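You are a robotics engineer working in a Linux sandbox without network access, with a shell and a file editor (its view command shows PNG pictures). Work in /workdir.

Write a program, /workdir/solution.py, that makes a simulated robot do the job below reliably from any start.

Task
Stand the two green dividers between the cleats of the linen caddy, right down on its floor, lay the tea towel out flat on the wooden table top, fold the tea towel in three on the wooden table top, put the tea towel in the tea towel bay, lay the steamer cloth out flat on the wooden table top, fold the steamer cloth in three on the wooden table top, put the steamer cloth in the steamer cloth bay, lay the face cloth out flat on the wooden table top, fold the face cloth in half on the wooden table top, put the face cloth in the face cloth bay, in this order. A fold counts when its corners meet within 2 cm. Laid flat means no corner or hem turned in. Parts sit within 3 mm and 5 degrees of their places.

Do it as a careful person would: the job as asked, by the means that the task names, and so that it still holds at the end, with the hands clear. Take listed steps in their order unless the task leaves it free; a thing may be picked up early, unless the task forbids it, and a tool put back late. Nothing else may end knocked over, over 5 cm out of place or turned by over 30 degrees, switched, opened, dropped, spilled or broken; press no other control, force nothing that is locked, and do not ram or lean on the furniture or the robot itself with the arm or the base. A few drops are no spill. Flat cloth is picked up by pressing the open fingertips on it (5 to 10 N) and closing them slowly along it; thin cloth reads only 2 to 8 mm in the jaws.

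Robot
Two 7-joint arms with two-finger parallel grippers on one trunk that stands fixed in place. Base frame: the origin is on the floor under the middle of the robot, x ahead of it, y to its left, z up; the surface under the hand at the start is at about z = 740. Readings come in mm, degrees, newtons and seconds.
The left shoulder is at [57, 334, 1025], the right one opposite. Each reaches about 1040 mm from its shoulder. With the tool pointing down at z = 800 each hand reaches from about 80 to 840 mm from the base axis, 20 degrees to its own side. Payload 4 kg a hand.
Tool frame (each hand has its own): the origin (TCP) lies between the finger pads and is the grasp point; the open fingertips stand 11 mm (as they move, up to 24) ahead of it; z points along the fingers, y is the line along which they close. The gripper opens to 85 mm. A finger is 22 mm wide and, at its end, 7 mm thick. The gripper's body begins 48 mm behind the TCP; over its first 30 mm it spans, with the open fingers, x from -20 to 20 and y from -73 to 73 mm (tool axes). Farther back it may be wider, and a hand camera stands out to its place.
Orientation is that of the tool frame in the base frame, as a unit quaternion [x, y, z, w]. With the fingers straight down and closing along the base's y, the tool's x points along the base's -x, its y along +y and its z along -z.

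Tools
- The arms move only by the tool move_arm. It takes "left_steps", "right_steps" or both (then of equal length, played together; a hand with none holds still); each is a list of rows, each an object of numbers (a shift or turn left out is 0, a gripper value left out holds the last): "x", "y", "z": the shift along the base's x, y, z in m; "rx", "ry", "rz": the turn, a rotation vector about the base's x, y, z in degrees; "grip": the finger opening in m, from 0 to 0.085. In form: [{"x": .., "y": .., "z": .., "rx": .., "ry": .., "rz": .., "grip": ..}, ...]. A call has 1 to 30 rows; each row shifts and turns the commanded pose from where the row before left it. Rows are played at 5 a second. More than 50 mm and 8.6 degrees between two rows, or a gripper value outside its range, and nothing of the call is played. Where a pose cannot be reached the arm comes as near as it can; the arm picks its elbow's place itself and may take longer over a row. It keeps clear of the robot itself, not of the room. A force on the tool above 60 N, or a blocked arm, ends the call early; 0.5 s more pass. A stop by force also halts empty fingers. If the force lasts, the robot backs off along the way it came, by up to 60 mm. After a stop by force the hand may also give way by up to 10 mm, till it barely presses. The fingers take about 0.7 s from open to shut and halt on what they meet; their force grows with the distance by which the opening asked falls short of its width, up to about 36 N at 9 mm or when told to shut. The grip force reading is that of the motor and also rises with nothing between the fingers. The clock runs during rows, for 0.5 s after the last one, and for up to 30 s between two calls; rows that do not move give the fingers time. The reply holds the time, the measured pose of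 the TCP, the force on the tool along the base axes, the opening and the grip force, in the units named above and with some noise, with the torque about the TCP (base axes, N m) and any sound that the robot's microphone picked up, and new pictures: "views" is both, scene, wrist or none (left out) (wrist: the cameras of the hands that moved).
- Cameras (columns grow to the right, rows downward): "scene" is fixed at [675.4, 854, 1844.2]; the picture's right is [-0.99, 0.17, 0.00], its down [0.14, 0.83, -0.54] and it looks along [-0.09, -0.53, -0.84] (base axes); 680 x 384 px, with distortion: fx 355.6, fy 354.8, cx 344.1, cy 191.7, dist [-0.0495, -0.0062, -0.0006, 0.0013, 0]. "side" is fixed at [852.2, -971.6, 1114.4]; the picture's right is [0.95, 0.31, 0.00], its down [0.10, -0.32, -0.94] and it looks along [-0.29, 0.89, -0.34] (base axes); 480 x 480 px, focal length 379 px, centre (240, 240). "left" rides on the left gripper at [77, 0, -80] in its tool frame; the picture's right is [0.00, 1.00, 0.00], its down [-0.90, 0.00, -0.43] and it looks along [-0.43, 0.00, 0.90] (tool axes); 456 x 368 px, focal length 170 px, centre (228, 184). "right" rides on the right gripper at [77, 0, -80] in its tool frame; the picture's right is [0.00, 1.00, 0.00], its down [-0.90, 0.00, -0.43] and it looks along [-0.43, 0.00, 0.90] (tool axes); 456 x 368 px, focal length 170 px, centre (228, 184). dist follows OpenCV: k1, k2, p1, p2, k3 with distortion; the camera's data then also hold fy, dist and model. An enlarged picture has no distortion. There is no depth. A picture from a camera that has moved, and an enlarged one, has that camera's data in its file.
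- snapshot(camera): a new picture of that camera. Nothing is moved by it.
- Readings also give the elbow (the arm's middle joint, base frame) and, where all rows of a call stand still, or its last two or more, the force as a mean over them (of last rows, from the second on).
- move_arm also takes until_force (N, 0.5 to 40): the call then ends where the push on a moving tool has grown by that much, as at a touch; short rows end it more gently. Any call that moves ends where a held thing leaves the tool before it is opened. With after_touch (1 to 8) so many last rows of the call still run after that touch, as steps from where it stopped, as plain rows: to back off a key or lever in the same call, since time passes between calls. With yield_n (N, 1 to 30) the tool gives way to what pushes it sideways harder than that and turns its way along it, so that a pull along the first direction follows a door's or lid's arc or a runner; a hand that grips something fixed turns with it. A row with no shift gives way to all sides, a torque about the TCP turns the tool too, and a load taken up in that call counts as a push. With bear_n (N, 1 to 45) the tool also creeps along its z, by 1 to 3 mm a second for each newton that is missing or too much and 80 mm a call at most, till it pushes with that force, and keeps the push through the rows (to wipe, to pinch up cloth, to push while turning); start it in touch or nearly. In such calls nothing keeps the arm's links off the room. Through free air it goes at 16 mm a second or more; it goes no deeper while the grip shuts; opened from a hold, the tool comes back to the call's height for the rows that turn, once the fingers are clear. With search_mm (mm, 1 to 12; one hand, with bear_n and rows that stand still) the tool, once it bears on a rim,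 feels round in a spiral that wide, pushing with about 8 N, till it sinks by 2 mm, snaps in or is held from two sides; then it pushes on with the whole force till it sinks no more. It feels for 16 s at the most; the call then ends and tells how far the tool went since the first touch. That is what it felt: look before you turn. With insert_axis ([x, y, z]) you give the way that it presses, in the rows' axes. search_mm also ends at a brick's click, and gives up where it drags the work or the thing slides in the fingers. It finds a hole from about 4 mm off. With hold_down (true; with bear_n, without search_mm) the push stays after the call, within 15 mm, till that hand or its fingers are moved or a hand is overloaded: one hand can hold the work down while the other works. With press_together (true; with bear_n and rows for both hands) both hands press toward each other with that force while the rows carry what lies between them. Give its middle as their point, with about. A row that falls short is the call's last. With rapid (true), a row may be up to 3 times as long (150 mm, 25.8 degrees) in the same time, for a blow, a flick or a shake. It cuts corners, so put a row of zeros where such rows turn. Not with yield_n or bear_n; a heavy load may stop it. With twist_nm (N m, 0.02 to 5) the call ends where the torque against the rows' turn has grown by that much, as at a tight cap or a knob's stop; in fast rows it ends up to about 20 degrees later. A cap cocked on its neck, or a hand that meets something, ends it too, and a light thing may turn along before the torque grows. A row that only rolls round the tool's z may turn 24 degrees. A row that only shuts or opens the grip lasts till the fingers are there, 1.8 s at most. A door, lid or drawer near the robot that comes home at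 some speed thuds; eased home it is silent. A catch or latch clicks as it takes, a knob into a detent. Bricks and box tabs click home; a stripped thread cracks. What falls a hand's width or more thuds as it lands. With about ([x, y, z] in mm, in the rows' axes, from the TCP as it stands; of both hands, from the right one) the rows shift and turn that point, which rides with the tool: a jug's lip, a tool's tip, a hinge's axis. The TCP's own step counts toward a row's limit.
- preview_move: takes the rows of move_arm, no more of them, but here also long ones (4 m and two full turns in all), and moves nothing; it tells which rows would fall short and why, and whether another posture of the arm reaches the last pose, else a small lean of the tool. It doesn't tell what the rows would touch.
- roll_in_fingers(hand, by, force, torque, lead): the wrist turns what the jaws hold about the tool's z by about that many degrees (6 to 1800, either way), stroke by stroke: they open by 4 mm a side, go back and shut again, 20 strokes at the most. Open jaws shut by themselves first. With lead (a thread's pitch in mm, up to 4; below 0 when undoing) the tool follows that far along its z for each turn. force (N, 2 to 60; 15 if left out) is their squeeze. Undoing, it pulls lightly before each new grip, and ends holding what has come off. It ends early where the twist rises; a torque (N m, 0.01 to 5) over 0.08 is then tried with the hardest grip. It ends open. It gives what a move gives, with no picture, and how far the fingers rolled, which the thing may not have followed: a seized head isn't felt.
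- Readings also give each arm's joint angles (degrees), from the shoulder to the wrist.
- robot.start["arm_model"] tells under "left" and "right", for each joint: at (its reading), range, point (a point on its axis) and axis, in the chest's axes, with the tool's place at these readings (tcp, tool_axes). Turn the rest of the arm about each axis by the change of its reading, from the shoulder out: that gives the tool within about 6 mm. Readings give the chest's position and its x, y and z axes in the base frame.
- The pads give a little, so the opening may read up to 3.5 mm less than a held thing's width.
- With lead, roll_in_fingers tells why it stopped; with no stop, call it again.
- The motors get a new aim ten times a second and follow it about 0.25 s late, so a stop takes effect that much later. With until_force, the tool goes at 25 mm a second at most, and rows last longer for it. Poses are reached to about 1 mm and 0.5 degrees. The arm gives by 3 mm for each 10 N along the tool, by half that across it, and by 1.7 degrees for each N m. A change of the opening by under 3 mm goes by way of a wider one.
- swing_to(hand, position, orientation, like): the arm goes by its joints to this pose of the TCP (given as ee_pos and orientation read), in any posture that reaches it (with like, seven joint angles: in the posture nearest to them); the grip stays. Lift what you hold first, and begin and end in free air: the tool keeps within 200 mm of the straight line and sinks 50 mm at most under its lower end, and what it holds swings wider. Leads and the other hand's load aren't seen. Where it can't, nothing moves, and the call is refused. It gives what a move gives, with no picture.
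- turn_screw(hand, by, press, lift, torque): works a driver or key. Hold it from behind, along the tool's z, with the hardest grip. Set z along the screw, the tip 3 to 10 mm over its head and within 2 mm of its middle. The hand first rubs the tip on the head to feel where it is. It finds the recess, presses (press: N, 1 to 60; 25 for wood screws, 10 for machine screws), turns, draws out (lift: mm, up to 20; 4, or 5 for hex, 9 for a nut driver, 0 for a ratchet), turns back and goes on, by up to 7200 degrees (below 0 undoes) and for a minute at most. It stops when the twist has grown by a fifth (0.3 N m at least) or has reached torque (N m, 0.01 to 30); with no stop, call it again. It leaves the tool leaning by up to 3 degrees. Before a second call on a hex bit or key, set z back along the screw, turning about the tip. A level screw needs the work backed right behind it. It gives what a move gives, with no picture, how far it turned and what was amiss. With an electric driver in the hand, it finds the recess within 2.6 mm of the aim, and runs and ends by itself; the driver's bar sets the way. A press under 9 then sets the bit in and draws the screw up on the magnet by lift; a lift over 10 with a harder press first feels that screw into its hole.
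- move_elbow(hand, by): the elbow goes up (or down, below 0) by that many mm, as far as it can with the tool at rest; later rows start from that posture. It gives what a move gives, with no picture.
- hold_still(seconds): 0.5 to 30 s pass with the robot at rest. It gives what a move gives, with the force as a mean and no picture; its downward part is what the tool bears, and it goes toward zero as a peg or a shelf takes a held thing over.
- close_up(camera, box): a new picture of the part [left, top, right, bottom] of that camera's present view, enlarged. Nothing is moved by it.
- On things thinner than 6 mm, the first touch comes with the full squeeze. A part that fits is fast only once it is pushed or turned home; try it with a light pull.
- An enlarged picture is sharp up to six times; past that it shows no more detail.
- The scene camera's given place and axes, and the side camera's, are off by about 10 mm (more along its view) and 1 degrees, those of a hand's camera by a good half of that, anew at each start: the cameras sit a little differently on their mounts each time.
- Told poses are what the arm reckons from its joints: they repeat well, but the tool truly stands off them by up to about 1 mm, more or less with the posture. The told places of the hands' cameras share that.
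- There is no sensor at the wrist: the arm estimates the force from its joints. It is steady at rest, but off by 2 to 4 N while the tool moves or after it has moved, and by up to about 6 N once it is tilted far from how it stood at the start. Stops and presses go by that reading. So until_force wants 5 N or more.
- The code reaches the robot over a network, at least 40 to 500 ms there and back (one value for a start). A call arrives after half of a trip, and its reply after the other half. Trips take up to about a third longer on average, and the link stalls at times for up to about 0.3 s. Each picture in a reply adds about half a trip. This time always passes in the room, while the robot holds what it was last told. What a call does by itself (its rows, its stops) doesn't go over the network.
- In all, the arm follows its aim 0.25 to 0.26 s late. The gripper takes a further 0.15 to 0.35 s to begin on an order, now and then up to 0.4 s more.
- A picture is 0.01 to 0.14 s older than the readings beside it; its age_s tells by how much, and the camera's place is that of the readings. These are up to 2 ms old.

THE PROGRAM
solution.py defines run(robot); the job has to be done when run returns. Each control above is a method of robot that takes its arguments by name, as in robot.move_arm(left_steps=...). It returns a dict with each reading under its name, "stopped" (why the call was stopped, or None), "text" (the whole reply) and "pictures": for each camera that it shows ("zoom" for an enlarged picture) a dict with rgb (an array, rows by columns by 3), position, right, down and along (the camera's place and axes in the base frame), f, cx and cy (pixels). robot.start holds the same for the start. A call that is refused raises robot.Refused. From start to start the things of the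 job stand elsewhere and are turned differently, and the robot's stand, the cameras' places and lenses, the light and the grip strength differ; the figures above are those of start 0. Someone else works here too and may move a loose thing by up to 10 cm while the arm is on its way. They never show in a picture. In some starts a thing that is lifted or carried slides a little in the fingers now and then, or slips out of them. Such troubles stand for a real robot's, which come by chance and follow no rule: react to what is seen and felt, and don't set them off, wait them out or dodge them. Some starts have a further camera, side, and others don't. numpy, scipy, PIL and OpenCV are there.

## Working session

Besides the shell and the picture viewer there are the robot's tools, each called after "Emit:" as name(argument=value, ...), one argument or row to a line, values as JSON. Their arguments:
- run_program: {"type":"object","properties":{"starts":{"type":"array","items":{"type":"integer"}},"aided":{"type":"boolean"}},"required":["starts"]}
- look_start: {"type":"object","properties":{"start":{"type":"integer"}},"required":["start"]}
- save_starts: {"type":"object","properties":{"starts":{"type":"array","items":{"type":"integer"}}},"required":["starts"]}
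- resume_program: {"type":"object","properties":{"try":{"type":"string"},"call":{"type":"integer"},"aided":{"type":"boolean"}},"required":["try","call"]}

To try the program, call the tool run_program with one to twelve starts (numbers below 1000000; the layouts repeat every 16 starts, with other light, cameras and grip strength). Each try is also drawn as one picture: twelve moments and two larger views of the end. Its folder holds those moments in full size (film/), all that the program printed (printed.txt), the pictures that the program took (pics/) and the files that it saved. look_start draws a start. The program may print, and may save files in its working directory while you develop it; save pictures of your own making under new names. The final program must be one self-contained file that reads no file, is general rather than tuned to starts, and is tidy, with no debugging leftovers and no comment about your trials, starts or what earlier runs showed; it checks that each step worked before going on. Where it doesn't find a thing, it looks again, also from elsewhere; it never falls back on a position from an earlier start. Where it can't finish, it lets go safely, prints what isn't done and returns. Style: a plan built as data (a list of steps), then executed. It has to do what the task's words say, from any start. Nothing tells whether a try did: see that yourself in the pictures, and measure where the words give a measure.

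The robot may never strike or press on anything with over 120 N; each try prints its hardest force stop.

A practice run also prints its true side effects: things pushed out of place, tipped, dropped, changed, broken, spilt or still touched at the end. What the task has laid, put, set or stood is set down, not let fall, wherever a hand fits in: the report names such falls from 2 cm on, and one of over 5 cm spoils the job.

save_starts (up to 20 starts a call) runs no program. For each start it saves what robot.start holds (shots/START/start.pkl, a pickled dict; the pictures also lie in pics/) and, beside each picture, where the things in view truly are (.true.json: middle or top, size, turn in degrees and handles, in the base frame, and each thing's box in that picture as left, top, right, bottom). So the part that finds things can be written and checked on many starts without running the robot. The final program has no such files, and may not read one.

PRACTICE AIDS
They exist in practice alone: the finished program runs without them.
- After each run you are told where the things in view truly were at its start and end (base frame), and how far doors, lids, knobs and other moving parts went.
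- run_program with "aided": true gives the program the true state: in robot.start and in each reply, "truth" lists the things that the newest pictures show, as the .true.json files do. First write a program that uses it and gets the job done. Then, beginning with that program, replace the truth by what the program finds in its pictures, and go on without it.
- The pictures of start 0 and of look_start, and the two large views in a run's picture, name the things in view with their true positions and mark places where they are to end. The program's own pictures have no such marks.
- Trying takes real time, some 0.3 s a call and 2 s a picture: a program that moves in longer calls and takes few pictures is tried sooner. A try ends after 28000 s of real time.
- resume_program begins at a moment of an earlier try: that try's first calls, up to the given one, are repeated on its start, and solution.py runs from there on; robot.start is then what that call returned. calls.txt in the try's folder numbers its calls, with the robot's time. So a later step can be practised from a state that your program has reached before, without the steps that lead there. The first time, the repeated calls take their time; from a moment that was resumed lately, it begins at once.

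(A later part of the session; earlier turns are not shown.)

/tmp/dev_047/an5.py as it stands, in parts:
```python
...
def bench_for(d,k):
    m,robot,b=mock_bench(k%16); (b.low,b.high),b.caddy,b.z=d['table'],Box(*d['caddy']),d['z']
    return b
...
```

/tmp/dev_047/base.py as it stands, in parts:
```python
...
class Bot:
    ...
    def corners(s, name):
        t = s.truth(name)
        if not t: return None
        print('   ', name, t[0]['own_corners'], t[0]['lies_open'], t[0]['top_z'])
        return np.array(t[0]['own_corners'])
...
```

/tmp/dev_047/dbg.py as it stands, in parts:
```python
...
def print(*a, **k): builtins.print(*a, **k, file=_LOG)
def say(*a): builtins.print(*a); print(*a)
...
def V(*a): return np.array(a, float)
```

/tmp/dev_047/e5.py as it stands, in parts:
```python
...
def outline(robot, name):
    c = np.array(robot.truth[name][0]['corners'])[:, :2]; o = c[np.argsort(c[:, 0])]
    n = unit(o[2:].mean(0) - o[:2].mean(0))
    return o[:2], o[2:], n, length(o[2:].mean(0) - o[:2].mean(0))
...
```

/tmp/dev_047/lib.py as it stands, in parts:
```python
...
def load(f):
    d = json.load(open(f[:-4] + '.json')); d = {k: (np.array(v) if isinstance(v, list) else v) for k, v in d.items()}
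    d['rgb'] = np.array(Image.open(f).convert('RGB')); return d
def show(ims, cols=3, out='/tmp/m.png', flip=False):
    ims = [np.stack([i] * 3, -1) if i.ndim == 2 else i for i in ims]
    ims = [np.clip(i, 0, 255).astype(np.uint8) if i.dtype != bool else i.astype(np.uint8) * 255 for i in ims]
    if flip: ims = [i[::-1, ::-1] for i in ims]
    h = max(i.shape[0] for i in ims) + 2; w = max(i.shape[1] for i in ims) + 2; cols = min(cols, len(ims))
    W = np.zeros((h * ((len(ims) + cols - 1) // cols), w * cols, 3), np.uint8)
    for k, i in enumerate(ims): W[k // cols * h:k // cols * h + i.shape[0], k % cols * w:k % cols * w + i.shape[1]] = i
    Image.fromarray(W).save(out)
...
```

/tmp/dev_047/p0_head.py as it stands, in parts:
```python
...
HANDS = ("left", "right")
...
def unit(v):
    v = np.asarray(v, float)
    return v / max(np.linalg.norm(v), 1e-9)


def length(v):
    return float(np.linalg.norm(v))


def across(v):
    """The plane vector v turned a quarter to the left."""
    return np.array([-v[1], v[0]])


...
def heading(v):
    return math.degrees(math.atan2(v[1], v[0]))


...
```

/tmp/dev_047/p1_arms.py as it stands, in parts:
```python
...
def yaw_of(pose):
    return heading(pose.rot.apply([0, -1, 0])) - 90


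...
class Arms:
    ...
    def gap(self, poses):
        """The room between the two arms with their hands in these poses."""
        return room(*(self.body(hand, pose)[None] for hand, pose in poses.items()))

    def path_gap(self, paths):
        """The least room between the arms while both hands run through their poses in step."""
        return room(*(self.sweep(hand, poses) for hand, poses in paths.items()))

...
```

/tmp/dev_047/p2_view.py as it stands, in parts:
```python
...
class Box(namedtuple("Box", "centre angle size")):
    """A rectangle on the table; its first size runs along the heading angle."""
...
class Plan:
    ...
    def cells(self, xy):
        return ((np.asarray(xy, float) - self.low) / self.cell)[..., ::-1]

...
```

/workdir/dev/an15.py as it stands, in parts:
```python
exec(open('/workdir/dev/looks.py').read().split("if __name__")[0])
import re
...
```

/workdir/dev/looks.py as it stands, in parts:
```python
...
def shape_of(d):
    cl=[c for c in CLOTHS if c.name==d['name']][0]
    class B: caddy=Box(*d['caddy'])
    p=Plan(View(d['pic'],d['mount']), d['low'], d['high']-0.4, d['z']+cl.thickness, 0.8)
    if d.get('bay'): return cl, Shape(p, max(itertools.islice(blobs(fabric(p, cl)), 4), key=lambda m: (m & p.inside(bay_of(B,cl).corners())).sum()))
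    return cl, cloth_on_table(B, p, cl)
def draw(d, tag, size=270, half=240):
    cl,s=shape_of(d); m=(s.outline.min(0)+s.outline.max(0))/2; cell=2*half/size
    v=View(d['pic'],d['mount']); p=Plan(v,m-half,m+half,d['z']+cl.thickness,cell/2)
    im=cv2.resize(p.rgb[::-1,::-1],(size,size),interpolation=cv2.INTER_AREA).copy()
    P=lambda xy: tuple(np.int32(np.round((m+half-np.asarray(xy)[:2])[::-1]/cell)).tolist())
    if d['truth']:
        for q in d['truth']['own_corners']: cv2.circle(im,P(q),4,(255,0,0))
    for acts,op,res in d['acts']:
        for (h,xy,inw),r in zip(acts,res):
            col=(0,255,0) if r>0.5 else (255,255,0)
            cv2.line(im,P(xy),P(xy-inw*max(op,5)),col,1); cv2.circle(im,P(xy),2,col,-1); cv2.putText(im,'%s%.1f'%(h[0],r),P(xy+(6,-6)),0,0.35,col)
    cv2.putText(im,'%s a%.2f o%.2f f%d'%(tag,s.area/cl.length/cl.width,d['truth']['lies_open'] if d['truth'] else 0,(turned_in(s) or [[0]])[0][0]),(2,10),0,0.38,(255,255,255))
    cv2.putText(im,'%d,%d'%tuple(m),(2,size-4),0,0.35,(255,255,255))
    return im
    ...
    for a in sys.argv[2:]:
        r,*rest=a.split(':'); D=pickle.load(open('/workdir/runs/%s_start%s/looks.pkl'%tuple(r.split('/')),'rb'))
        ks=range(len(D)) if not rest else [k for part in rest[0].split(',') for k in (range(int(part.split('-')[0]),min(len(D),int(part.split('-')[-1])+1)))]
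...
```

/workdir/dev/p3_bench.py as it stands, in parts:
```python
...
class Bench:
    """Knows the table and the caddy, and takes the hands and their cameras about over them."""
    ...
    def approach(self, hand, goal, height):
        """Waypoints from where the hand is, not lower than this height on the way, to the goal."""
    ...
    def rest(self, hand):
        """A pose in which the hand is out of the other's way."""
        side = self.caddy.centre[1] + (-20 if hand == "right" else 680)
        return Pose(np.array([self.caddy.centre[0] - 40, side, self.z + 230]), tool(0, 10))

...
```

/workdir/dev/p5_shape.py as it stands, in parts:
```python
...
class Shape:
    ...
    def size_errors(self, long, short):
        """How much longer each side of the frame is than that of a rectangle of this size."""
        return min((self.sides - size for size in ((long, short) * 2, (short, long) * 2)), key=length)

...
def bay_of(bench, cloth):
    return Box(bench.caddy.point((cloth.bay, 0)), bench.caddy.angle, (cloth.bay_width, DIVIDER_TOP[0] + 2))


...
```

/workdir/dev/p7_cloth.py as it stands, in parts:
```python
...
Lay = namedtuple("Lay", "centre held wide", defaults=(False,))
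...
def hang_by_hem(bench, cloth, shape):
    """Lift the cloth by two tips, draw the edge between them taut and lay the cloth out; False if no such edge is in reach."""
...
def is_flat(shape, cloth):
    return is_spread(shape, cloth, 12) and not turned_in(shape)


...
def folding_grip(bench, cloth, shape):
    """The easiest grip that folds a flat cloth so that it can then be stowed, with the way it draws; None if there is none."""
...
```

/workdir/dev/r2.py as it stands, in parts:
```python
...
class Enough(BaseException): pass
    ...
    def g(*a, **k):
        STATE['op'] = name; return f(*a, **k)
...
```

View /tmp/m.png

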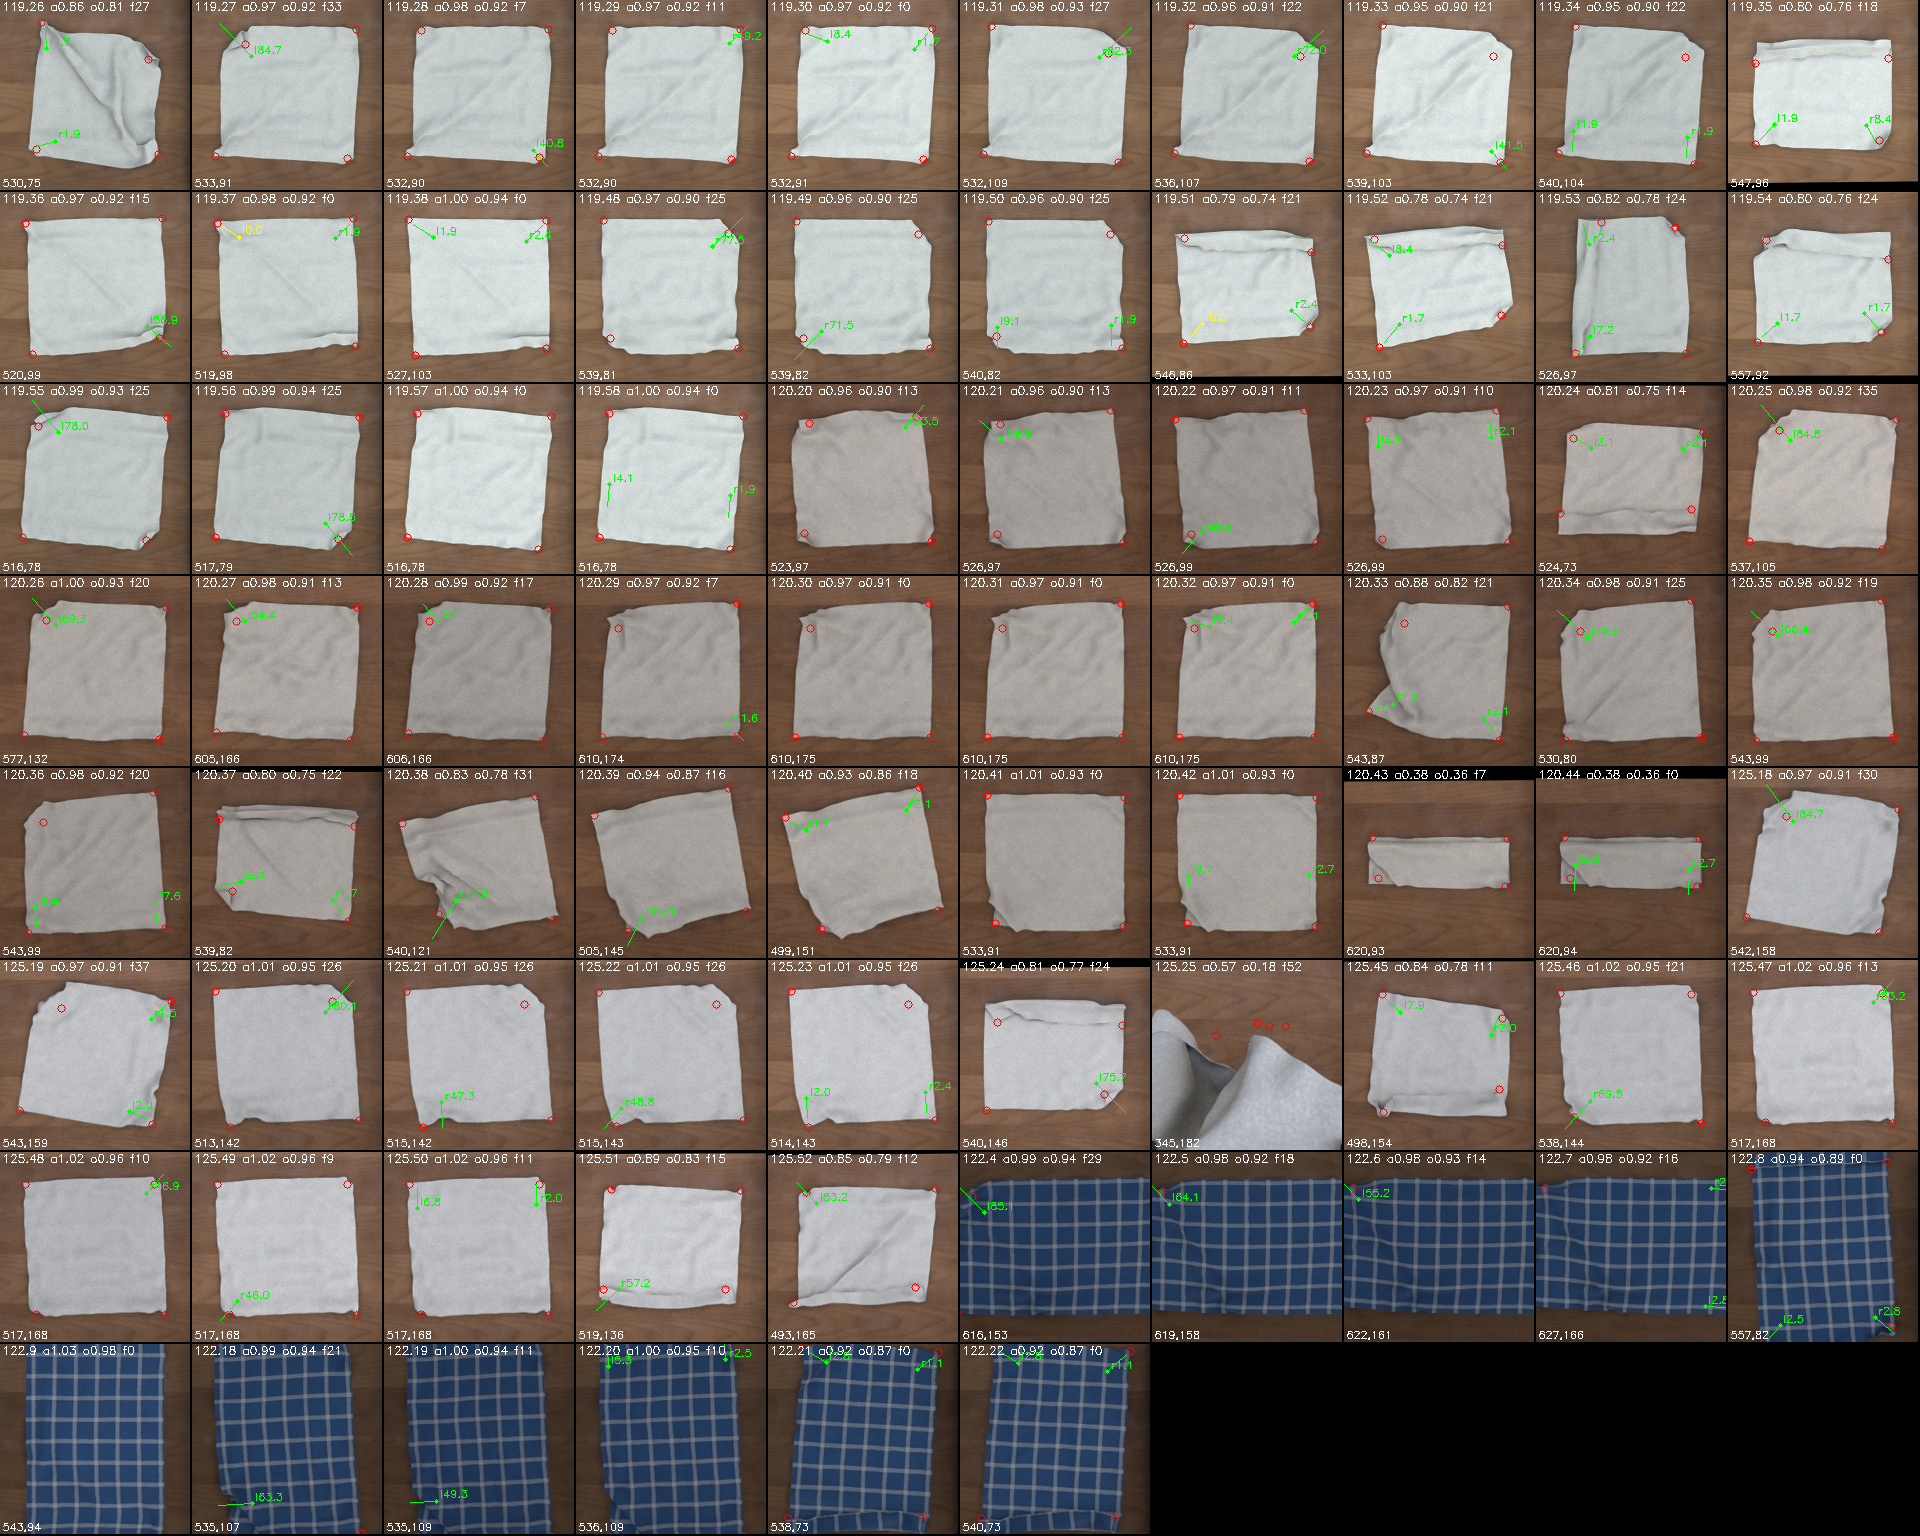

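```bash
cd /workdir && cat > /tmp/t1.py <<'E'
exec(open('/workdir/dev/an5.py').read().split("if __name__=='__main__':\n  for f")[0])
has_moved=lambda *a: False
firm_hold=lambda c: 0
D=pickle.load(open('/workdir/runs/048_start120/looks.pkl','rb')); d=D[5]; cl,s=shape_of(d); b=bench_for(d,120); b.history={cl:[]}; b.last_lay={cl:Lay(*d['lay'])}
say(is_flat(s,cl), folding_grip(b,cl,s), np.round(s.frame))
_t=Bench.travel
def travel(self,goals,height=120.):
    say('travel',{h:(np.round(g.pos).tolist(),round(yaw_of(g))) for h,g in goals.items()},'gap',round(self.arms.gap(self.arms.aim|goals)))
    routes = {hand: self.approach(hand, goal, self.z + height) for hand, goal in goals.items()}
    for order in ([list(goals)], [[h] for h in goals], [[h] for h in reversed(goals)]):
        now, gaps = dict(self.arms.aim), []
        for group in order:
            gaps.append(self.arms.path_gap({h: routes[h] if h in group else [now[h]] * 5 for h in HANDS}))
            now.update({h: goals[h] for h in group})
        say('  ',order,np.round(gaps))
    _t(self,goals,height)
b.travel({h:b.rest(h) for h in HANDS}); Bench.travel=travel
try: hang_by_hem(b,cl,s)
except Trouble as e: say(e)
E
python3 /tmp/t1.py; cat dev/mock.py | head -50
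```

```text
True None [[508. -43.]
 [756. -38.]
 [750. 348.]
 [497. 337.]]
travel {'left': ([727.0, 322.0, 823.0], -42), 'right': ([524.0, 308.0, 825.0], 54)} gap 5
   [['left', 'right']] [-8.]
   [['left'], ['right']] [487. -17.]
   [['right'], ['left']] [ 3. -9.]
the hands would meet
class Mock:
    Refused = Exception
    def __init__(s, k):
        s.start = pickle.load(open('/workdir/shots/%d/start.pkl' % k, 'rb'))
        s.start['truth'] = json.load(open('/workdir/shots/%d/pics/000_scene.true.json' % k))['things']
        s.st = {k: v for k, v in s.start.items()}; s.st['stopped'] = None; s.st['text'] = ''; s.mingap = 1e9; s.minslack = 1e9; s.arms = None
    def swing_to(s, hand, position, orientation, like):
        s.st[hand + '_ee_pos'] = position; s.st[hand + '_orientation'] = orientation; return dict(s.st)
    def move_arm(s, **kw):
        n = max(len(kw.get(h + '_steps', [])) for h in HANDS); assert 0 < n <= 30
        for i in range(n):
            P = {}
            for h in HANDS:
                p = np.array(s.st[h + '_ee_pos']); R = Rotation.from_quat(s.st[h + '_orientation'])
                if h + '_steps' in kw:
                    r = kw[h + '_steps'][i]; d = V(r['x'], r['y'], r['z']) * 1000; w = V(r['rx'], r['ry'], r['rz'])
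                    assert length(d) <= 50 and length(w) <= 8.6 or kw.get('rapid')
                    p = p + d; R = Rotation.from_rotvec(w, degrees=True) * R
                    if 'grip' in r: s.st[h + '_opening'] = max(2, r['grip'] * 1000)
                    s.st[h + '_force'] = [0, 0, 7]
                s.st[h + '_ee_pos'] = np.round(p, 1).tolist(); s.st[h + '_orientation'] = R.as_quat().tolist(); P[h] = Pose(p, R)
                if s.arms: s.minslack = min(s.minslack, s.arms.slack(h, P[h]))
            s.mingap = min(s.mingap, s.arms.gap(P) if s.arms else 1e9)
        s.st['clock'] += n / 5 + 0.7
        return dict(s.st)
    def snapshot(s, camera): return dict(s.st, pictures={camera: s.start['pictures'][camera]})
    def close_up(s, camera, box): return dict(s.st, pictures={'zoom': s.start['pictures'][camera]})
def mock_bench(k):
    m = Mock(k); robot = Spy(m); b = Bench(robot)
    T = np.array(robot.truth['wooden table top'][0]['top'])[:2]
    b.low, b.high = T - (345, 595), T + (342, 595); b.caddy = Box(T + (-66.5, -410), 0., CADDY_SIZE)
    for h in HANDS: b.arms.swing(h, b.rest(h))
    m.arms = b.arms
    return m, robot, b
```

```bash
cd /workdir && cat > dev/bays.py <<'E'
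exec(open('/workdir/dev/looks.py').read().split("if __name__")[0])
ims=[]
for a in sys.argv[2:]:
    r,i=a.split('.'); d=pickle.load(open('/workdir/runs/%s_start%s/looks.pkl'%tuple(r.split('/')),'rb'))[int(i)]; cl,s=shape_of(d); p=s.plan
    im=p.rgb.copy(); cv2.drawContours(im,cv2.findContours(np.uint8(s.mask),cv2.RETR_EXTERNAL,cv2.CHAIN_APPROX_NONE)[0],-1,(255,0,255),1)
    class B: caddy=Box(*d['caddy'])
    if d['bay']: cv2.polylines(im,[np.int32(p.cells(bay_of(B,cl).corners()))],True,(0,255,255),1)
    for q in d['truth']['own_corners']: cv2.circle(im,tuple(np.int32(p.cells(q[:2])).tolist()),4,(255,0,0))
    im=np.ascontiguousarray(im[::-1,::-1]); out=np.zeros((310,480,3),np.uint8); h,w=min(310,im.shape[0]),min(480,im.shape[1]); out[:h,:w]=im[:h,:w]
    cv2.putText(out,a,(2,14),0,0.5,(255,255,0)); ims.append(out)
show(ims,int(sys.argv[1]))
E
python3 dev/bays.py 4 048/119.43 048/119.61 048/121.46 048/121.56 048/120.45 048/118.19 048/116.19 048/125.35 048/123.22 048/118.28 048/126.25 048/122.13 048/126.7 048/124.9 048/116.10 048/126.17
```

```text
(no output)
```

View /tmp/m.png

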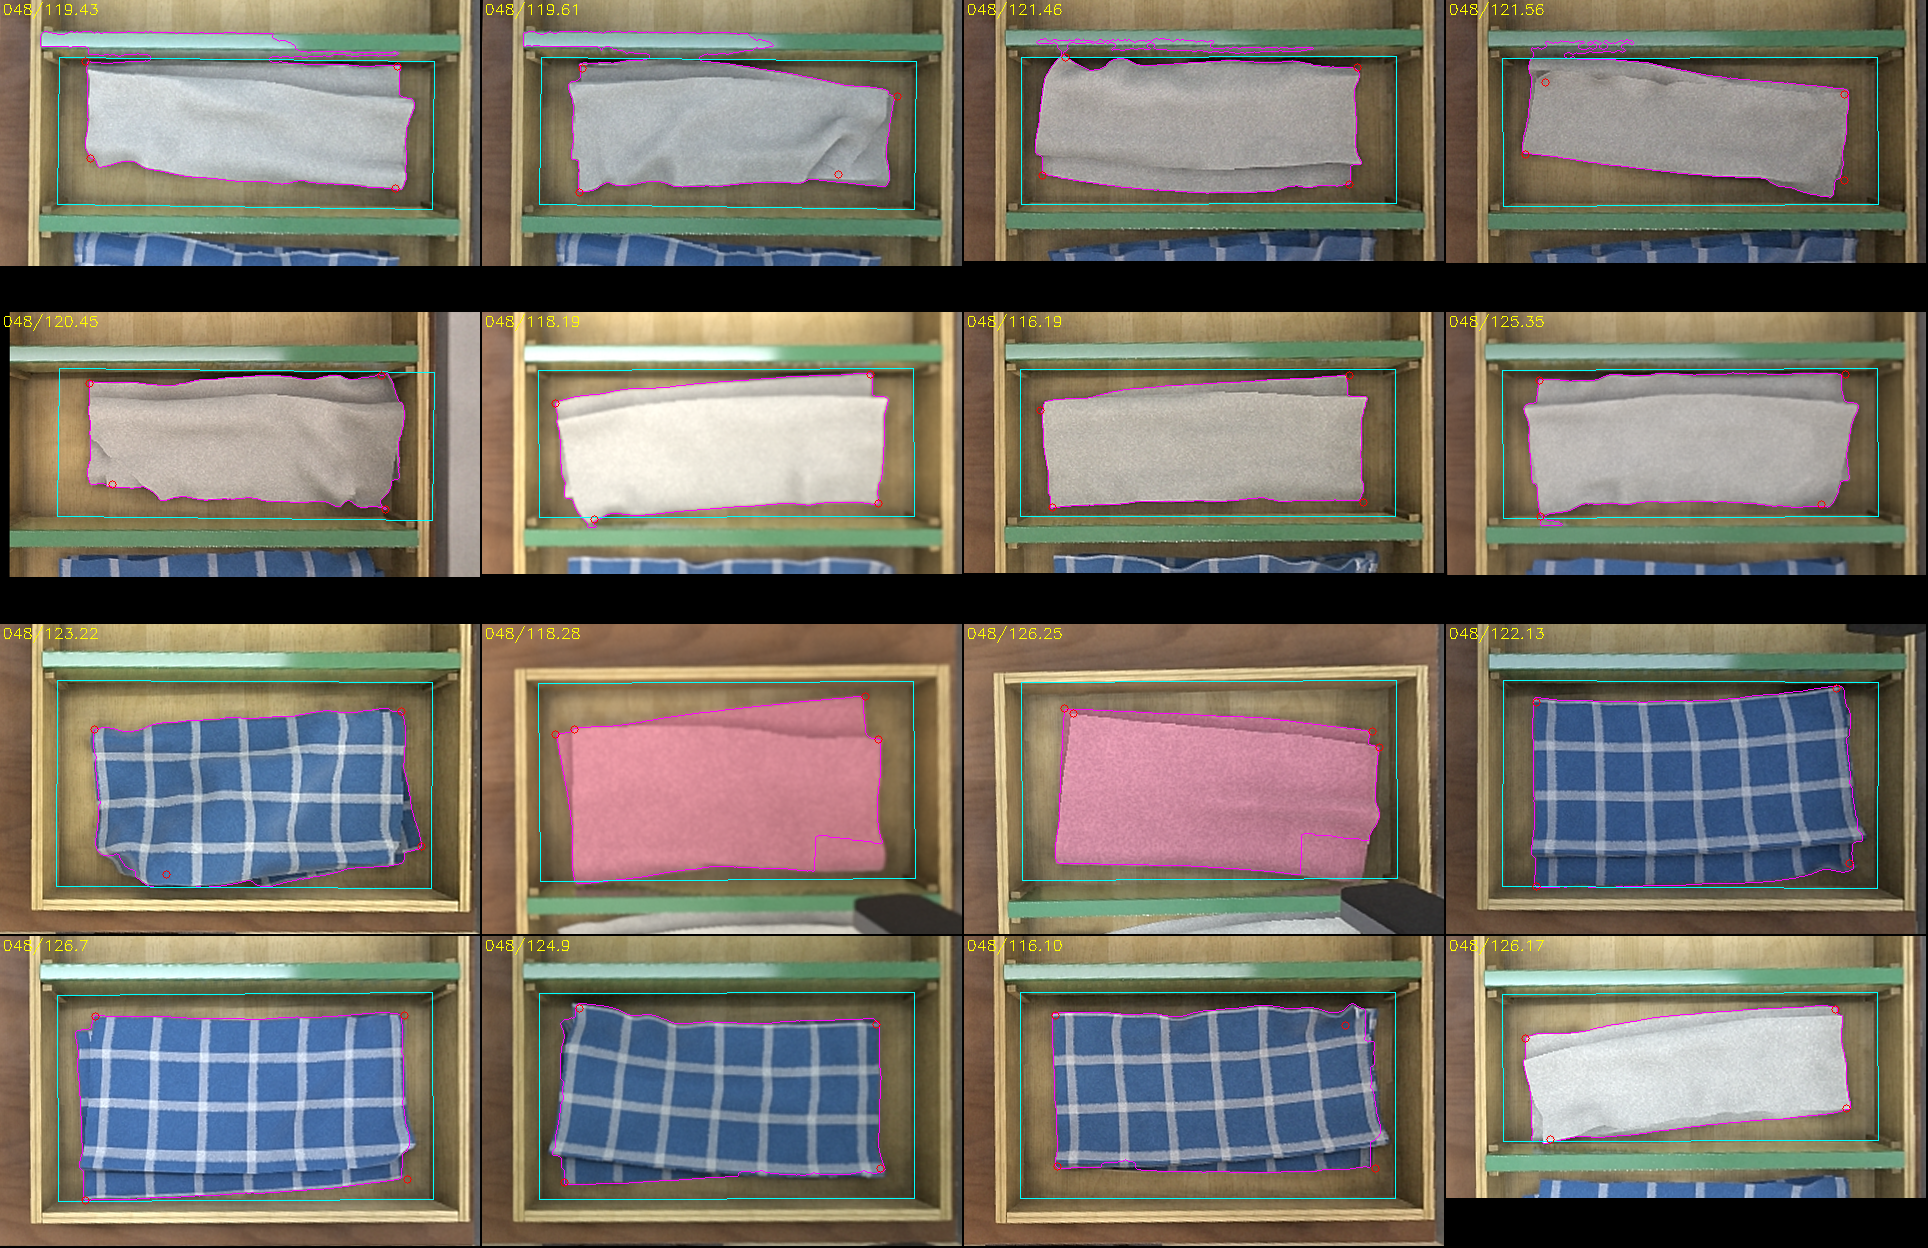

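```bash
cd /workdir && cat > dev/an17.py <<'E'
exec(open('/workdir/dev/looks.py').read().split("if __name__")[0])
import re
rows=[]
for run in sys.argv[1:]:
  for f in sorted(glob.glob('/workdir/runs/%s_start*/looks.pkl'%run)):
    D=pickle.load(open(f,'rb')); k=f.split('start')[1].split('/')[0]
    for i,d in enumerate(D[:-1]):
        if d['step']=='fold' and d['acts'] and D[i+1]['step']=='fold' and min(d['acts'][-1][2])>0.5:
            cl,s0=shape_of(d); _,s=shape_of(D[i+1]); c0=np.array(d['truth']['own_corners'])[:,:2]; c=np.array(D[i+1]['truth']['own_corners'])[:,:2]
            way=d['acts'][-1][0][0][2]; top=np.argsort(c0@way)[:2]; out=[]
            for (h,xy,_),o in zip(d['acts'][-1][0],d['acts'][-1][2]):
                a=min(top,key=lambda j:length(c0[j]-xy)); b=min([j for j in range(4) if j not in top],key=lambda j:abs((c0[j]-c0[a])@across(way)))
                mid=(c[a]+c[b])/2; mid=mid+12*unit((s.centre-mid)@across(way)*across(way)); near=s.outline[np.abs((s.outline-mid)@across(way))<3]@way
                if len(near)<2: near=V(0,0)
                out.append('o%.1f run %3d d0 %3d lat %+3d | bottom moved %+3d | back %+3d front %+3d W %3d'%(o,(c0[b]-c0[a])@way,(c[b]-c[a])@way,(c[b]-c[a])@across(way),(c[b]-c0[b])@way,c[a]@way-near.min(),near.max()-c[b]@way,np.ptp(near)))
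            rows.append('%s %s %s.%-2d hd %4d '%(cl.name[:3],run,k,i,heading(way))+' || '.join(out)+' err %s'%np.round(s.size_errors(cl.width,cl.length/cl.layers)).astype(int))
print('\n'.join(sorted(rows)))
E
python3 dev/an17.py 048 045 044 | grep -v "^fac 04[45]" | cut -c1-200
```

```text
fac 048 116.25 hd -177 o4.3 run 246 d0   1 lat  -4 | bottom moved -109 | back  +4 front +124 W 130 || o4.0 run 246 d0   8 lat  -4 | bottom moved -109 | back  +1 front +120 W 130 err [ 7 15 10 11]
fac 048 117.27 hd -179 o6.9 run 245 d0   9 lat  +0 | bottom moved -97 | back  +0 front +118 W 128 || o8.4 run 247 d0   5 lat  +1 | bottom moved -108 | back  +1 front +122 W 128 err [ 7 11  7  9]
fac 048 118.25 hd -179 o6.8 run 245 d0 -17 lat  -7 | bottom moved -123 | back +20 front +127 W 130 || o6.4 run 246 d0   4 lat  -9 | bottom moved -115 | back  +4 front +116 W 126 err [ 4 17  6  9]
fac 048 124.24 hd -179 o8.0 run 244 d0  11 lat  +3 | bottom moved -86 | back  +2 front +110 W 124 || o6.8 run 247 d0   6 lat  +3 | bottom moved -99 | back  +2 front +118 W 126 err [ 7 14  8  9]
fac 048 126.22 hd  177 o6.0 run 244 d0  10 lat  -4 | bottom moved -104 | back  +2 front +117 W 129 || o6.8 run 245 d0  12 lat  -2 | bottom moved -105 | back  +0 front +116 W 129 err [ 9 11  8 15]
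ste 044 81.16 hd -179 o5.6 run 253 d0  63 lat  +4 | bottom moved  -7 | back +10 front +15 W  88 || o4.4 run 253 d0  70 lat  +0 | bottom moved  +1 | back +11 front  +5 W  88 err [ 4 10  4 10]
ste 044 82.14 hd   -1 o2.0 run 232 d0  69 lat +13 | bottom moved +10 | back +15 front  +0 W  84 || o2.0 run 248 d0  76 lat  +3 | bottom moved  +7 | back  +8 front  +1 W  86 err [4 7 2 9]
ste 044 82.21 hd -178 o2.0 run 250 d0  72 lat  -3 | bottom moved  -2 | back  +2 front  +2 W  77 || o2.0 run 250 d0  55 lat -10 | bottom moved  +1 | back +21 front  +1 W  79 err [-3 12 -7  2]
ste 044 82.6  hd    0 o2.0 run 248 d0  72 lat  +0 | bottom moved  +7 | back +10 front  +3 W  86 || o5.4 run 251 d0  77 lat  -3 | bottom moved  +5 | back  +9 front  +2 W  88 err [ 6  9  5 10]
ste 044 85.15 hd    3 o4.5 run 250 d0  60 lat  +0 | bottom moved  -1 | back +13 front +16 W  90 || o2.1 run 249 d0  77 lat  -6 | bottom moved  -3 | back  +0 front +13 W  91 err [ 6 12  8  7]
ste 044 85.7  hd    0 o2.1 run 242 d0  68 lat  +0 | bottom moved +14 | back  +0 front  +4 W  73 || o2.1 run 252 d0  64 lat  +0 | bottom moved  -5 | back +12 front  +8 W  84 err [  4   7 -10  12]
ste 044 88.38 hd    3 o2.0 run 245 d0  75 lat  +4 | bottom moved  +8 | back +15 front  -2 W  88 || o2.0 run 233 d0  65 lat  +7 | bottom moved  +4 | back +10 front  +5 W  81 err [ 3 10  2 12]
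ste 044 88.9  hd    8 o2.0 run 246 d0  74 lat  +0 | bottom moved  +6 | back +12 front  +0 W  85 || o2.0 run 248 d0  80 lat  -2 | bottom moved +18 | back  +6 front  +0 W  86 err [ 4  9  5 13]
ste 044 89.26 hd  176 o6.4 run 255 d0  70 lat  +6 | bottom moved  +3 | back  +1 front  +8 W  80 || o8.8 run 243 d0  66 lat  +7 | bottom moved  +0 | back  +9 front +10 W  85 err [ 2 14  8  7]
ste 044 91.8  hd -178 o3.3 run 253 d0  78 lat  -7 | bottom moved  +8 | back +12 front  -1 W  90 || o1.9 run 253 d0  79 lat  +6 | bottom moved +15 | back  +4 front  +0 W  84 err [ 1 10  6  5]
ste 045 100.14 hd    1 o3.5 run 226 d0  62 lat  -4 | bottom moved  +3 | back +13 front  +8 W  85 || o2.0 run 248 d0  75 lat  -7 | bottom moved  +5 | back  +2 front  +9 W  87 err [ 0 12 -1  8]
ste 045 100.23 hd    4 o2.0 run 250 d0  76 lat  -3 | bottom moved  +6 | back  +3 front  -1 W  79 || o2.0 run 238 d0  62 lat  +4 | bottom moved +18 | back +15 front  -2 W  76 err [-1 10 -1 13]
ste 045 100.30 hd    3 o2.0 run 248 d0  74 lat  +2 | bottom moved  +3 | back  +5 front  +7 W  86 || o8.7 run 247 d0  65 lat  -2 | bottom moved  -1 | back  +6 front +16 W  88 err [ 8 12  4  2]
ste 045 100.6  hd    1 o2.0 run 249 d0  80 lat +11 | bottom moved  -1 | back  +0 front  +3 W  84 || o2.0 run 255 d0  81 lat  +7 | bottom moved  -2 | back  +0 front  +5 W  87 err [5 8 5 7]
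ste 045 97.19 hd -176 o2.0 run 242 d0  63 lat  -2 | bottom moved  +1 | back  +9 front +12 W  86 || o2.0 run 247 d0  76 lat  -5 | bottom moved  -1 | back  +0 front +10 W  86 err [ 6  7  5 10]
ste 045 97.27 hd  177 o2.0 run 246 d0  80 lat  -4 | bottom moved  +2 | back  -1 front +10 W  89 || o2.0 run 235 d0  88 lat +10 | bottom moved +14 | back  +1 front  +2 W  92 err [5 6 2 7]
ste 045 97.4  hd  176 o1.6 run 254 d0  80 lat -13 | bottom moved  +8 | back  +8 front  +1 W  89 || o2.0 run 251 d0  77 lat -11 | bottom moved  -2 | back  +0 front +11 W  89 err [ 3 17 -2 10]
ste 048 116.16 hd    0 o2.2 run 251 d0  61 lat  +5 | bottom moved  +0 | back  +6 front +11 W  78 || o2.5 run 252 d0  80 lat  -1 | bottom moved  -4 | back  +0 front  +9 W  91 err [11  7 -5 12]
ste 048 117.19 hd   -2 o3.9 run 247 d0  81 lat  +7 | bottom moved  +0 | back  +1 front  +7 W  90 || o9.6 run 250 d0  74 lat  +0 | bottom moved  +0 | back  +4 front  +0 W  78 err [-2 11  9  8]
ste 048 118.16 hd    0 o2.4 run 251 d0  85 lat +10 | bottom moved  +0 | back  -1 front  +5 W  89 || o4.0 run 249 d0  86 lat  +5 | bottom moved  +8 | back  +0 front  +2 W  89 err [ 8  6  5 15]
ste 048 119.15 hd   -6 o1.9 run 255 d0  87 lat  +6 | bottom moved  +0 | back  +1 front  +0 W  89 || o2.4 run 239 d0  86 lat  +0 | bottom moved  +8 | back  +2 front  +0 W  88 err [ 4  8  6 12]
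ste 048 119.40 hd    0 o7.9 run 249 d0  85 lat  +0 | bottom moved  +6 | back  +3 front  -1 W  86 || o1.9 run 246 d0  81 lat  -1 | bottom moved  -1 | back  +0 front  +0 W  81 err [-3 13  6  3]
ste 048 119.58 hd   -5 o4.1 run 228 d0  66 lat  +5 | bottom moved +10 | back  +4 front +11 W  82 || o1.9 run 245 d0  65 lat -34 | bottom moved  +1 | back +10 front  +6 W  82 err [-2  4  3  8]
ste 048 120.42 hd    1 o9.7 run 236 d0  76 lat  +9 | bottom moved +10 | back +11 front  -1 W  86 || o2.7 run 236 d0  88 lat  -6 | bottom moved +12 | back  +3 front  +1 W  93 err [14  9  4  9]
ste 048 121.28 hd  179 o2.0 run 255 d0  94 lat  +3 | bottom moved  +3 | back  +0 front  -2 W  91 || o2.0 run 251 d0  83 lat  +2 | bottom moved  +3 | back  -1 front  +4 W  86 err [ 8 15  5  8]
ste 048 121.43 hd  179 o2.0 run 251 d0  81 lat  +2 | bottom moved  -1 | back  +1 front  +4 W  87 || o8.8 run 237 d0  77 lat +12 | bottom moved +13 | back  +5 front  +0 W  84 err [ 7  9 -1  6]
ste 048 121.53 hd  179 o8.0 run 249 d0  65 lat  +0 | bottom moved  +7 | back  +9 front +16 W  91 || o6.0 run 246 d0  71 lat  -3 | bottom moved  +1 | back +16 front  +0 W  88 err [3 7 3 6]
ste 048 123.26 hd  178 o2.0 run 250 d0 100 lat  +6 | bottom moved  +3 | back  +0 front  +1 W 101 || o2.0 run 248 d0 104 lat  -2 | bottom moved +19 | back  +0 front  +0 W 102 err [17  7 22  9]
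ste 048 123.41 hd -175 o3.6 run 245 d0  80 lat  -2 | bottom moved  -1 | back  +0 front  +9 W  89 || o2.0 run 248 d0  79 lat  -7 | bottom moved  -2 | back  -1 front  +9 W  86 err [ 5  6  2 11]
ste 048 124.16 hd  178 o6.0 run 251 d0  79 lat  +0 | bottom moved  +5 | back  +9 front  +1 W  90 || o2.0 run 256 d0  94 lat +11 | bottom moved +13 | back  -1 front  +0 W  93 err [ 3  7 10  4]
ste 048 125.32 hd   -1 o2.0 run 247 d0  85 lat  -8 | bottom moved  +2 | back  +1 front  +3 W  90 || o2.0 run 248 d0  85 lat  -7 | bottom moved  +5 | back  +2 front  +0 W  89 err [6 9 5 9]
ste 048 126.14 hd    3 o5.2 run 246 d0  84 lat  -3 | bottom moved +11 | back  +3 front  +1 W  89 || o6.0 run 244 d0  80 lat  +0 | bottom moved  +8 | back  +3 front  +3 W  87 err [ 8 10  5  6]
tea 044 81.7  hd -178 o1.6 run 380 d0  94 lat  -4 | bottom moved  -1 | back +29 front  +0 W 123 || o2.4 run 371 d0 104 lat -11 | bottom moved  -5 | back +15 front +15 W 135 err [ 8  9 13  2]
tea 044 83.13 hd    3 o2.8 run 381 d0 120 lat  +7 | bottom moved  -3 | back  +6 front  -1 W 125 || o3.5 run 369 d0  99 lat  +6 | bottom moved +11 | back +21 front  +3 W 125 err [ 8  4  1 15]
tea 044 83.23 hd  179 o2.8 run 380 d0 109 lat  +0 | bottom moved  -7 | back  +0 front +14 W 123 || o2.4 run 385 d0 115 lat  -5 | bottom moved  -3 | back  +7 front  +8 W 131 err [-6 11  9  6]
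tea 044 86.28 hd  178 o1.9 run 358 d0 107 lat  +7 | bottom moved  +6 | back +14 front  +0 W 122 || o1.9 run 380 d0 113 lat  -4 | bottom moved  +3 | back +10 front  +2 W 125 err [-3 -5  5 11]
tea 044 87.9  hd    0 o2.3 run 378 d0 106 lat -11 | bottom moved  +5 | back +17 front  +0 W 123 || o2.3 run 375 d0 109 lat -12 | bottom moved  -3 | back +12 front  +8 W 129 err [ 8 -5  5 13]
tea 044 89.16 hd -178 o2.0 run 380 d0 114 lat  +7 | bottom moved  -6 | back  +9 front  +7 W 130 || o2.8 run 379 d0 108 lat -11 | bottom moved  -6 | back +12 front +10 W 132 err [ 4 -6  8 10]
tea 044 90.22 hd  176 o2.7 run 362 d0 109 lat -22 | bottom moved +22 | back  +0 front +13 W 123 || o2.4 run 375 d0 118 lat  -5 | bottom moved  +6 | back  +5 front  +1 W 126 err [-3 12  2  5]
tea 045 102.12 hd -179 o6.0 run 381 d0 115 lat  -2 | bottom moved  +0 | back  +7 front  +9 W 133 || o3.7 run 385 d0 112 lat  -6 | bottom moved  -9 | back +12 front  +9 W 134 err [10 10 11  7]
tea 045 102.23 hd  176 o3.7 run 382 d0 109 lat  -3 | bottom moved  -8 | back +12 front +14 W 136 || o2.8 run 378 d0 112 lat  -2 | bottom moved  -9 | back  +9 front  +9 W 131 err [11  9  9  9]
tea 045 104.13 hd -178 o5.1 run 380 d0 112 lat  +7 | bottom moved  -3 | back +14 front  +2 W 128 || o5.1 run 380 d0 111 lat  -7 | bottom moved  -6 | back +11 front  +7 W 130 err [ 6 -3  5 17]
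tea 045 104.19 hd -177 o5.9 run 368 d0 112 lat  +4 | bottom moved  +3 | back +14 front  +2 W 128 || o4.9 run 382 d0 123 lat  +1 | bottom moved  +8 | back  +0 front  +3 W 126 err [5 7 1 9]
tea 045 107.10 hd  175 o5.3 run 377 d0 110 lat  -2 | bottom moved  -3 | back +12 front +11 W 134 || o1.9 run 370 d0 109 lat  -7 | bottom moved  +3 | back  +7 front +10 W 127 err [11 12  6 10]
tea 045 107.23 hd  177 o4.6 run 374 d0 123 lat  -5 | bottom moved +16 | back  +6 front  +2 W 132 || o5.3 run 369 d0 134 lat  +0 | bottom moved +19 | back  +1 front  +0 W 135 err [ 7 18  9  7]
tea 045 96.15 hd -178 o4.3 run 383 d0 112 lat  +4 | bottom moved  -8 | back  +7 front +11 W 130 || o5.5 run 380 d0 108 lat  -2 | bottom moved  -6 | back  +8 front +13 W 131 err [5 5 5 7]
tea 045 96.22 hd -179 o4.3 run 385 d0 113 lat  +7 | bottom moved  -5 | back  +7 front +10 W 130 || o4.3 run 379 d0 111 lat  +1 | bottom moved  -6 | back  +7 front +12 W 130 err [ 6  8  6 12]
tea 045 96.36 hd  173 o3.1 run 378 d0 110 lat  +1 | bottom moved  -2 | back  +8 front +10 W 130 || o4.3 run 373 d0 104 lat  -7 | bottom moved  -9 | back +11 front +16 W 131 err [ 5  8  8 13]
tea 045 96.9  hd  178 o5.3 run 382 d0 107 lat  +8 | bottom moved  -8 | back  +9 front +15 W 132 || o4.1 run 381 d0 109 lat  -1 | bottom moved  -6 | back +11 front +13 W 134 err [ 7  5  8 14]
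tea 045 98.15 hd  178 o5.5 run 379 d0 107 lat  +7 | bottom moved  -5 | back +11 front +17 W 136 || o4.8 run 379 d0 111 lat  +4 | bottom moved  -3 | back  +8 front +14 W 134 err [11  5  9  8]
tea 045 98.23 hd -177 o6.0 run 375 d0 110 lat  +8 | bottom moved  -4 | back  +8 front +13 W 132 || o4.8 run 378 d0 112 lat  +3 | bottom moved  +0 | back  +9 front  +5 W 127 err [8 9 2 9]
tea 048 116.7  hd -175 o2.5 run 368 d0 107 lat +16 | bottom moved  -1 | back +16 front  -1 W 122 || o4.7 run 382 d0 115 lat  -1 | bottom moved  -2 | back  +8 front  +4 W 128 err [-3  1  6 14]
tea 048 117.11 hd  179 o6.9 run 378 d0 111 lat  -1 | bottom moved  +4 | back +14 front  +5 W 131 || o4.5 run 385 d0 118 lat  -8 | bottom moved -11 | back  +6 front  +7 W 131 err [9 9 6 9]
tea 048 118.7  hd -179 o4.4 run 378 d0 112 lat  +6 | bottom moved  -5 | back +13 front  -2 W 123 || o2.4 run 380 d0 114 lat  -6 | bottom moved  -5 | back  +9 front  +0 W 123 err [-3 -5 -1 14]
tea 048 119.7  hd  -90 o1.9 run 375 d0 114 lat  -8 | bottom moved  +1 | back  +5 front +10 W 129 || o4.1 run 384 d0 125 lat  -5 | bottom moved  +2 | back  +1 front  +0 W 127 err [ 7  2  8 -4]
tea 048 120.13 hd -177 o4.4 run 379 d0 122 lat  +6 | bottom moved  +2 | back  +2 front  +0 W 125 || o4.8 run 382 d0 112 lat  +8 | bottom moved  -9 | back  +7 front +13 W 134 err [-2 15  8 11]
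tea 048 121.19 hd  169 o2.4 run 384 d0 118 lat  -7 | bottom moved  +3 | back  +8 front -14 W 111 || o6.4 run 378 d0 111 lat +17 | bottom moved  -6 | back  +7 front  +7 W 126 err [-6 13  7  6]
tea 048 122.10 hd -179 o5.6 run 372 d0 120 lat  -2 | bottom moved  +4 | back  -1 front  +2 W 121 || o5.3 run 381 d0 135 lat  +5 | bottom moved  +8 | back  +0 front  +2 W 137 err [-5 14 11  7]
tea 048 122.25 hd  178 o2.5 run 378 d0 135 lat +13 | bottom moved  +0 | back  +0 front  +7 W 142 || o2.5 run 375 d0 121 lat +11 | bottom moved +17 | back  +5 front  +0 W 127 err [13 11  9  9]
tea 048 123.19 hd -177 o5.6 run 376 d0 112 lat  -5 | bottom moved  -7 | back  +7 front  +8 W 128 || o2.4 run 382 d0 138 lat  -7 | bottom moved  -1 | back  -2 front  +1 W 137 err [-2  4 13 10]
tea 048 124.6  hd  179 o6.8 run 376 d0 114 lat  -2 | bottom moved  +6 | back  +9 front  +6 W 130 || o7.6 run 378 d0 116 lat  -5 | bottom moved  -5 | back  +5 front  +4 W 125 err [ 4 11 -2  5]
tea 048 125.5  hd  176 o4.4 run 375 d0 116 lat  +3 | bottom moved  +7 | back  +8 front  +0 W 124 || o4.4 run 382 d0 122 lat  -7 | bottom moved  -1 | back  +4 front  +0 W 125 err [ 1 11 -2  4]
tea 048 126.4  hd  179 o3.2 run 377 d0 125 lat  -8 | bottom moved  +8 | back  +7 front  +0 W 132 || o4.8 run 368 d0 128 lat  -7 | bottom moved  +9 | back  +1 front  -1 W 128 err [ 7 21  2  6]
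tea 048 127.5  hd -179 o3.9 run 377 d0 120 lat  +0 | bottom moved  +3 | back  +3 front  +2 W 125 || o7.4 run 380 d0 118 lat  -8 | bottom moved  +2 | back  +7 front  -3 W 122 err [ 2 12 -2  6]
```

```bash
cd /workdir && ls runs/048_start120/pics | head -8; ls runs/048_start120/pics | wc -l; grep -n "snapshot\|close_up" runs/048_start120/calls.txt | sed -n '1,3p;50,56p' | cut -c1-150; cat dev/lib.py | head -30; python3 - <<'E'
import pickle
D=pickle.load(open('/workdir/runs/048_start120/looks.pkl','rb'))
print([(i,d['n'],d['caddy'][0].round(),round(d['caddy'][1],1)) for i,d in enumerate(D) if d['step']=='stow'])
E
```

```text
000_left.json
000_left.png
000_right.json
000_right.png
000_scene.json
000_scene.png
000_side.json
000_side.png
396
3:3 17.9 s snapshot
4:4 18.3 s snapshot
6:6 22.1 s snapshot
178:178 362.2 s snapshot
179:179 362.6 s close_up
181:181 366.7 s snapshot
193:193 393.2 s snapshot
195:195 395.8 s snapshot
196:196 396.3 s close_up
199:199 405.1 s snapshot
import pickle, json, glob, os, sys
from PIL import Image
for _f in sorted(glob.glob('/workdir/dev/p[0-9]*_*.py')): exec(compile(open(_f).read(), _f, 'exec'))
def load(f):
    d = json.load(open(f[:-4] + '.json')); d = {k: (np.array(v) if isinstance(v, list) else v) for k, v in d.items()}
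    d['rgb'] = np.array(Image.open(f).convert('RGB')); return d
def show(ims, cols=3, out='/tmp/m.png', flip=False):
    ims = [np.stack([i] * 3, -1) if i.ndim == 2 else i for i in ims]
    ims = [np.clip(i, 0, 255).astype(np.uint8) if i.dtype != bool else i.astype(np.uint8) * 255 for i in ims]
    if flip: ims = [i[::-1, ::-1] for i in ims]
    h = max(i.shape[0] for i in ims) + 2; w = max(i.shape[1] for i in ims) + 2; cols = min(cols, len(ims))
    W = np.zeros((h * ((len(ims) + cols - 1) // cols), w * cols, 3), np.uint8)
    for k, i in enumerate(ims): W[k // cols * h:k // cols * h + i.shape[0], k % cols * w:k % cols * w + i.shape[1]] = i
    Image.fromarray(W).save(out)
def V(*a): return np.array(a, float)
[(15, 292, array([ 580., -274.]), np.float64(-0.5)), (16, 308, array([ 580., -274.]), np.float64(-0.5)), (44, 614, array([ 579., -290.]), np.float64(-0.6)), (45, 629, array([ 579., -290.]), np.float64(-0.6))]
```

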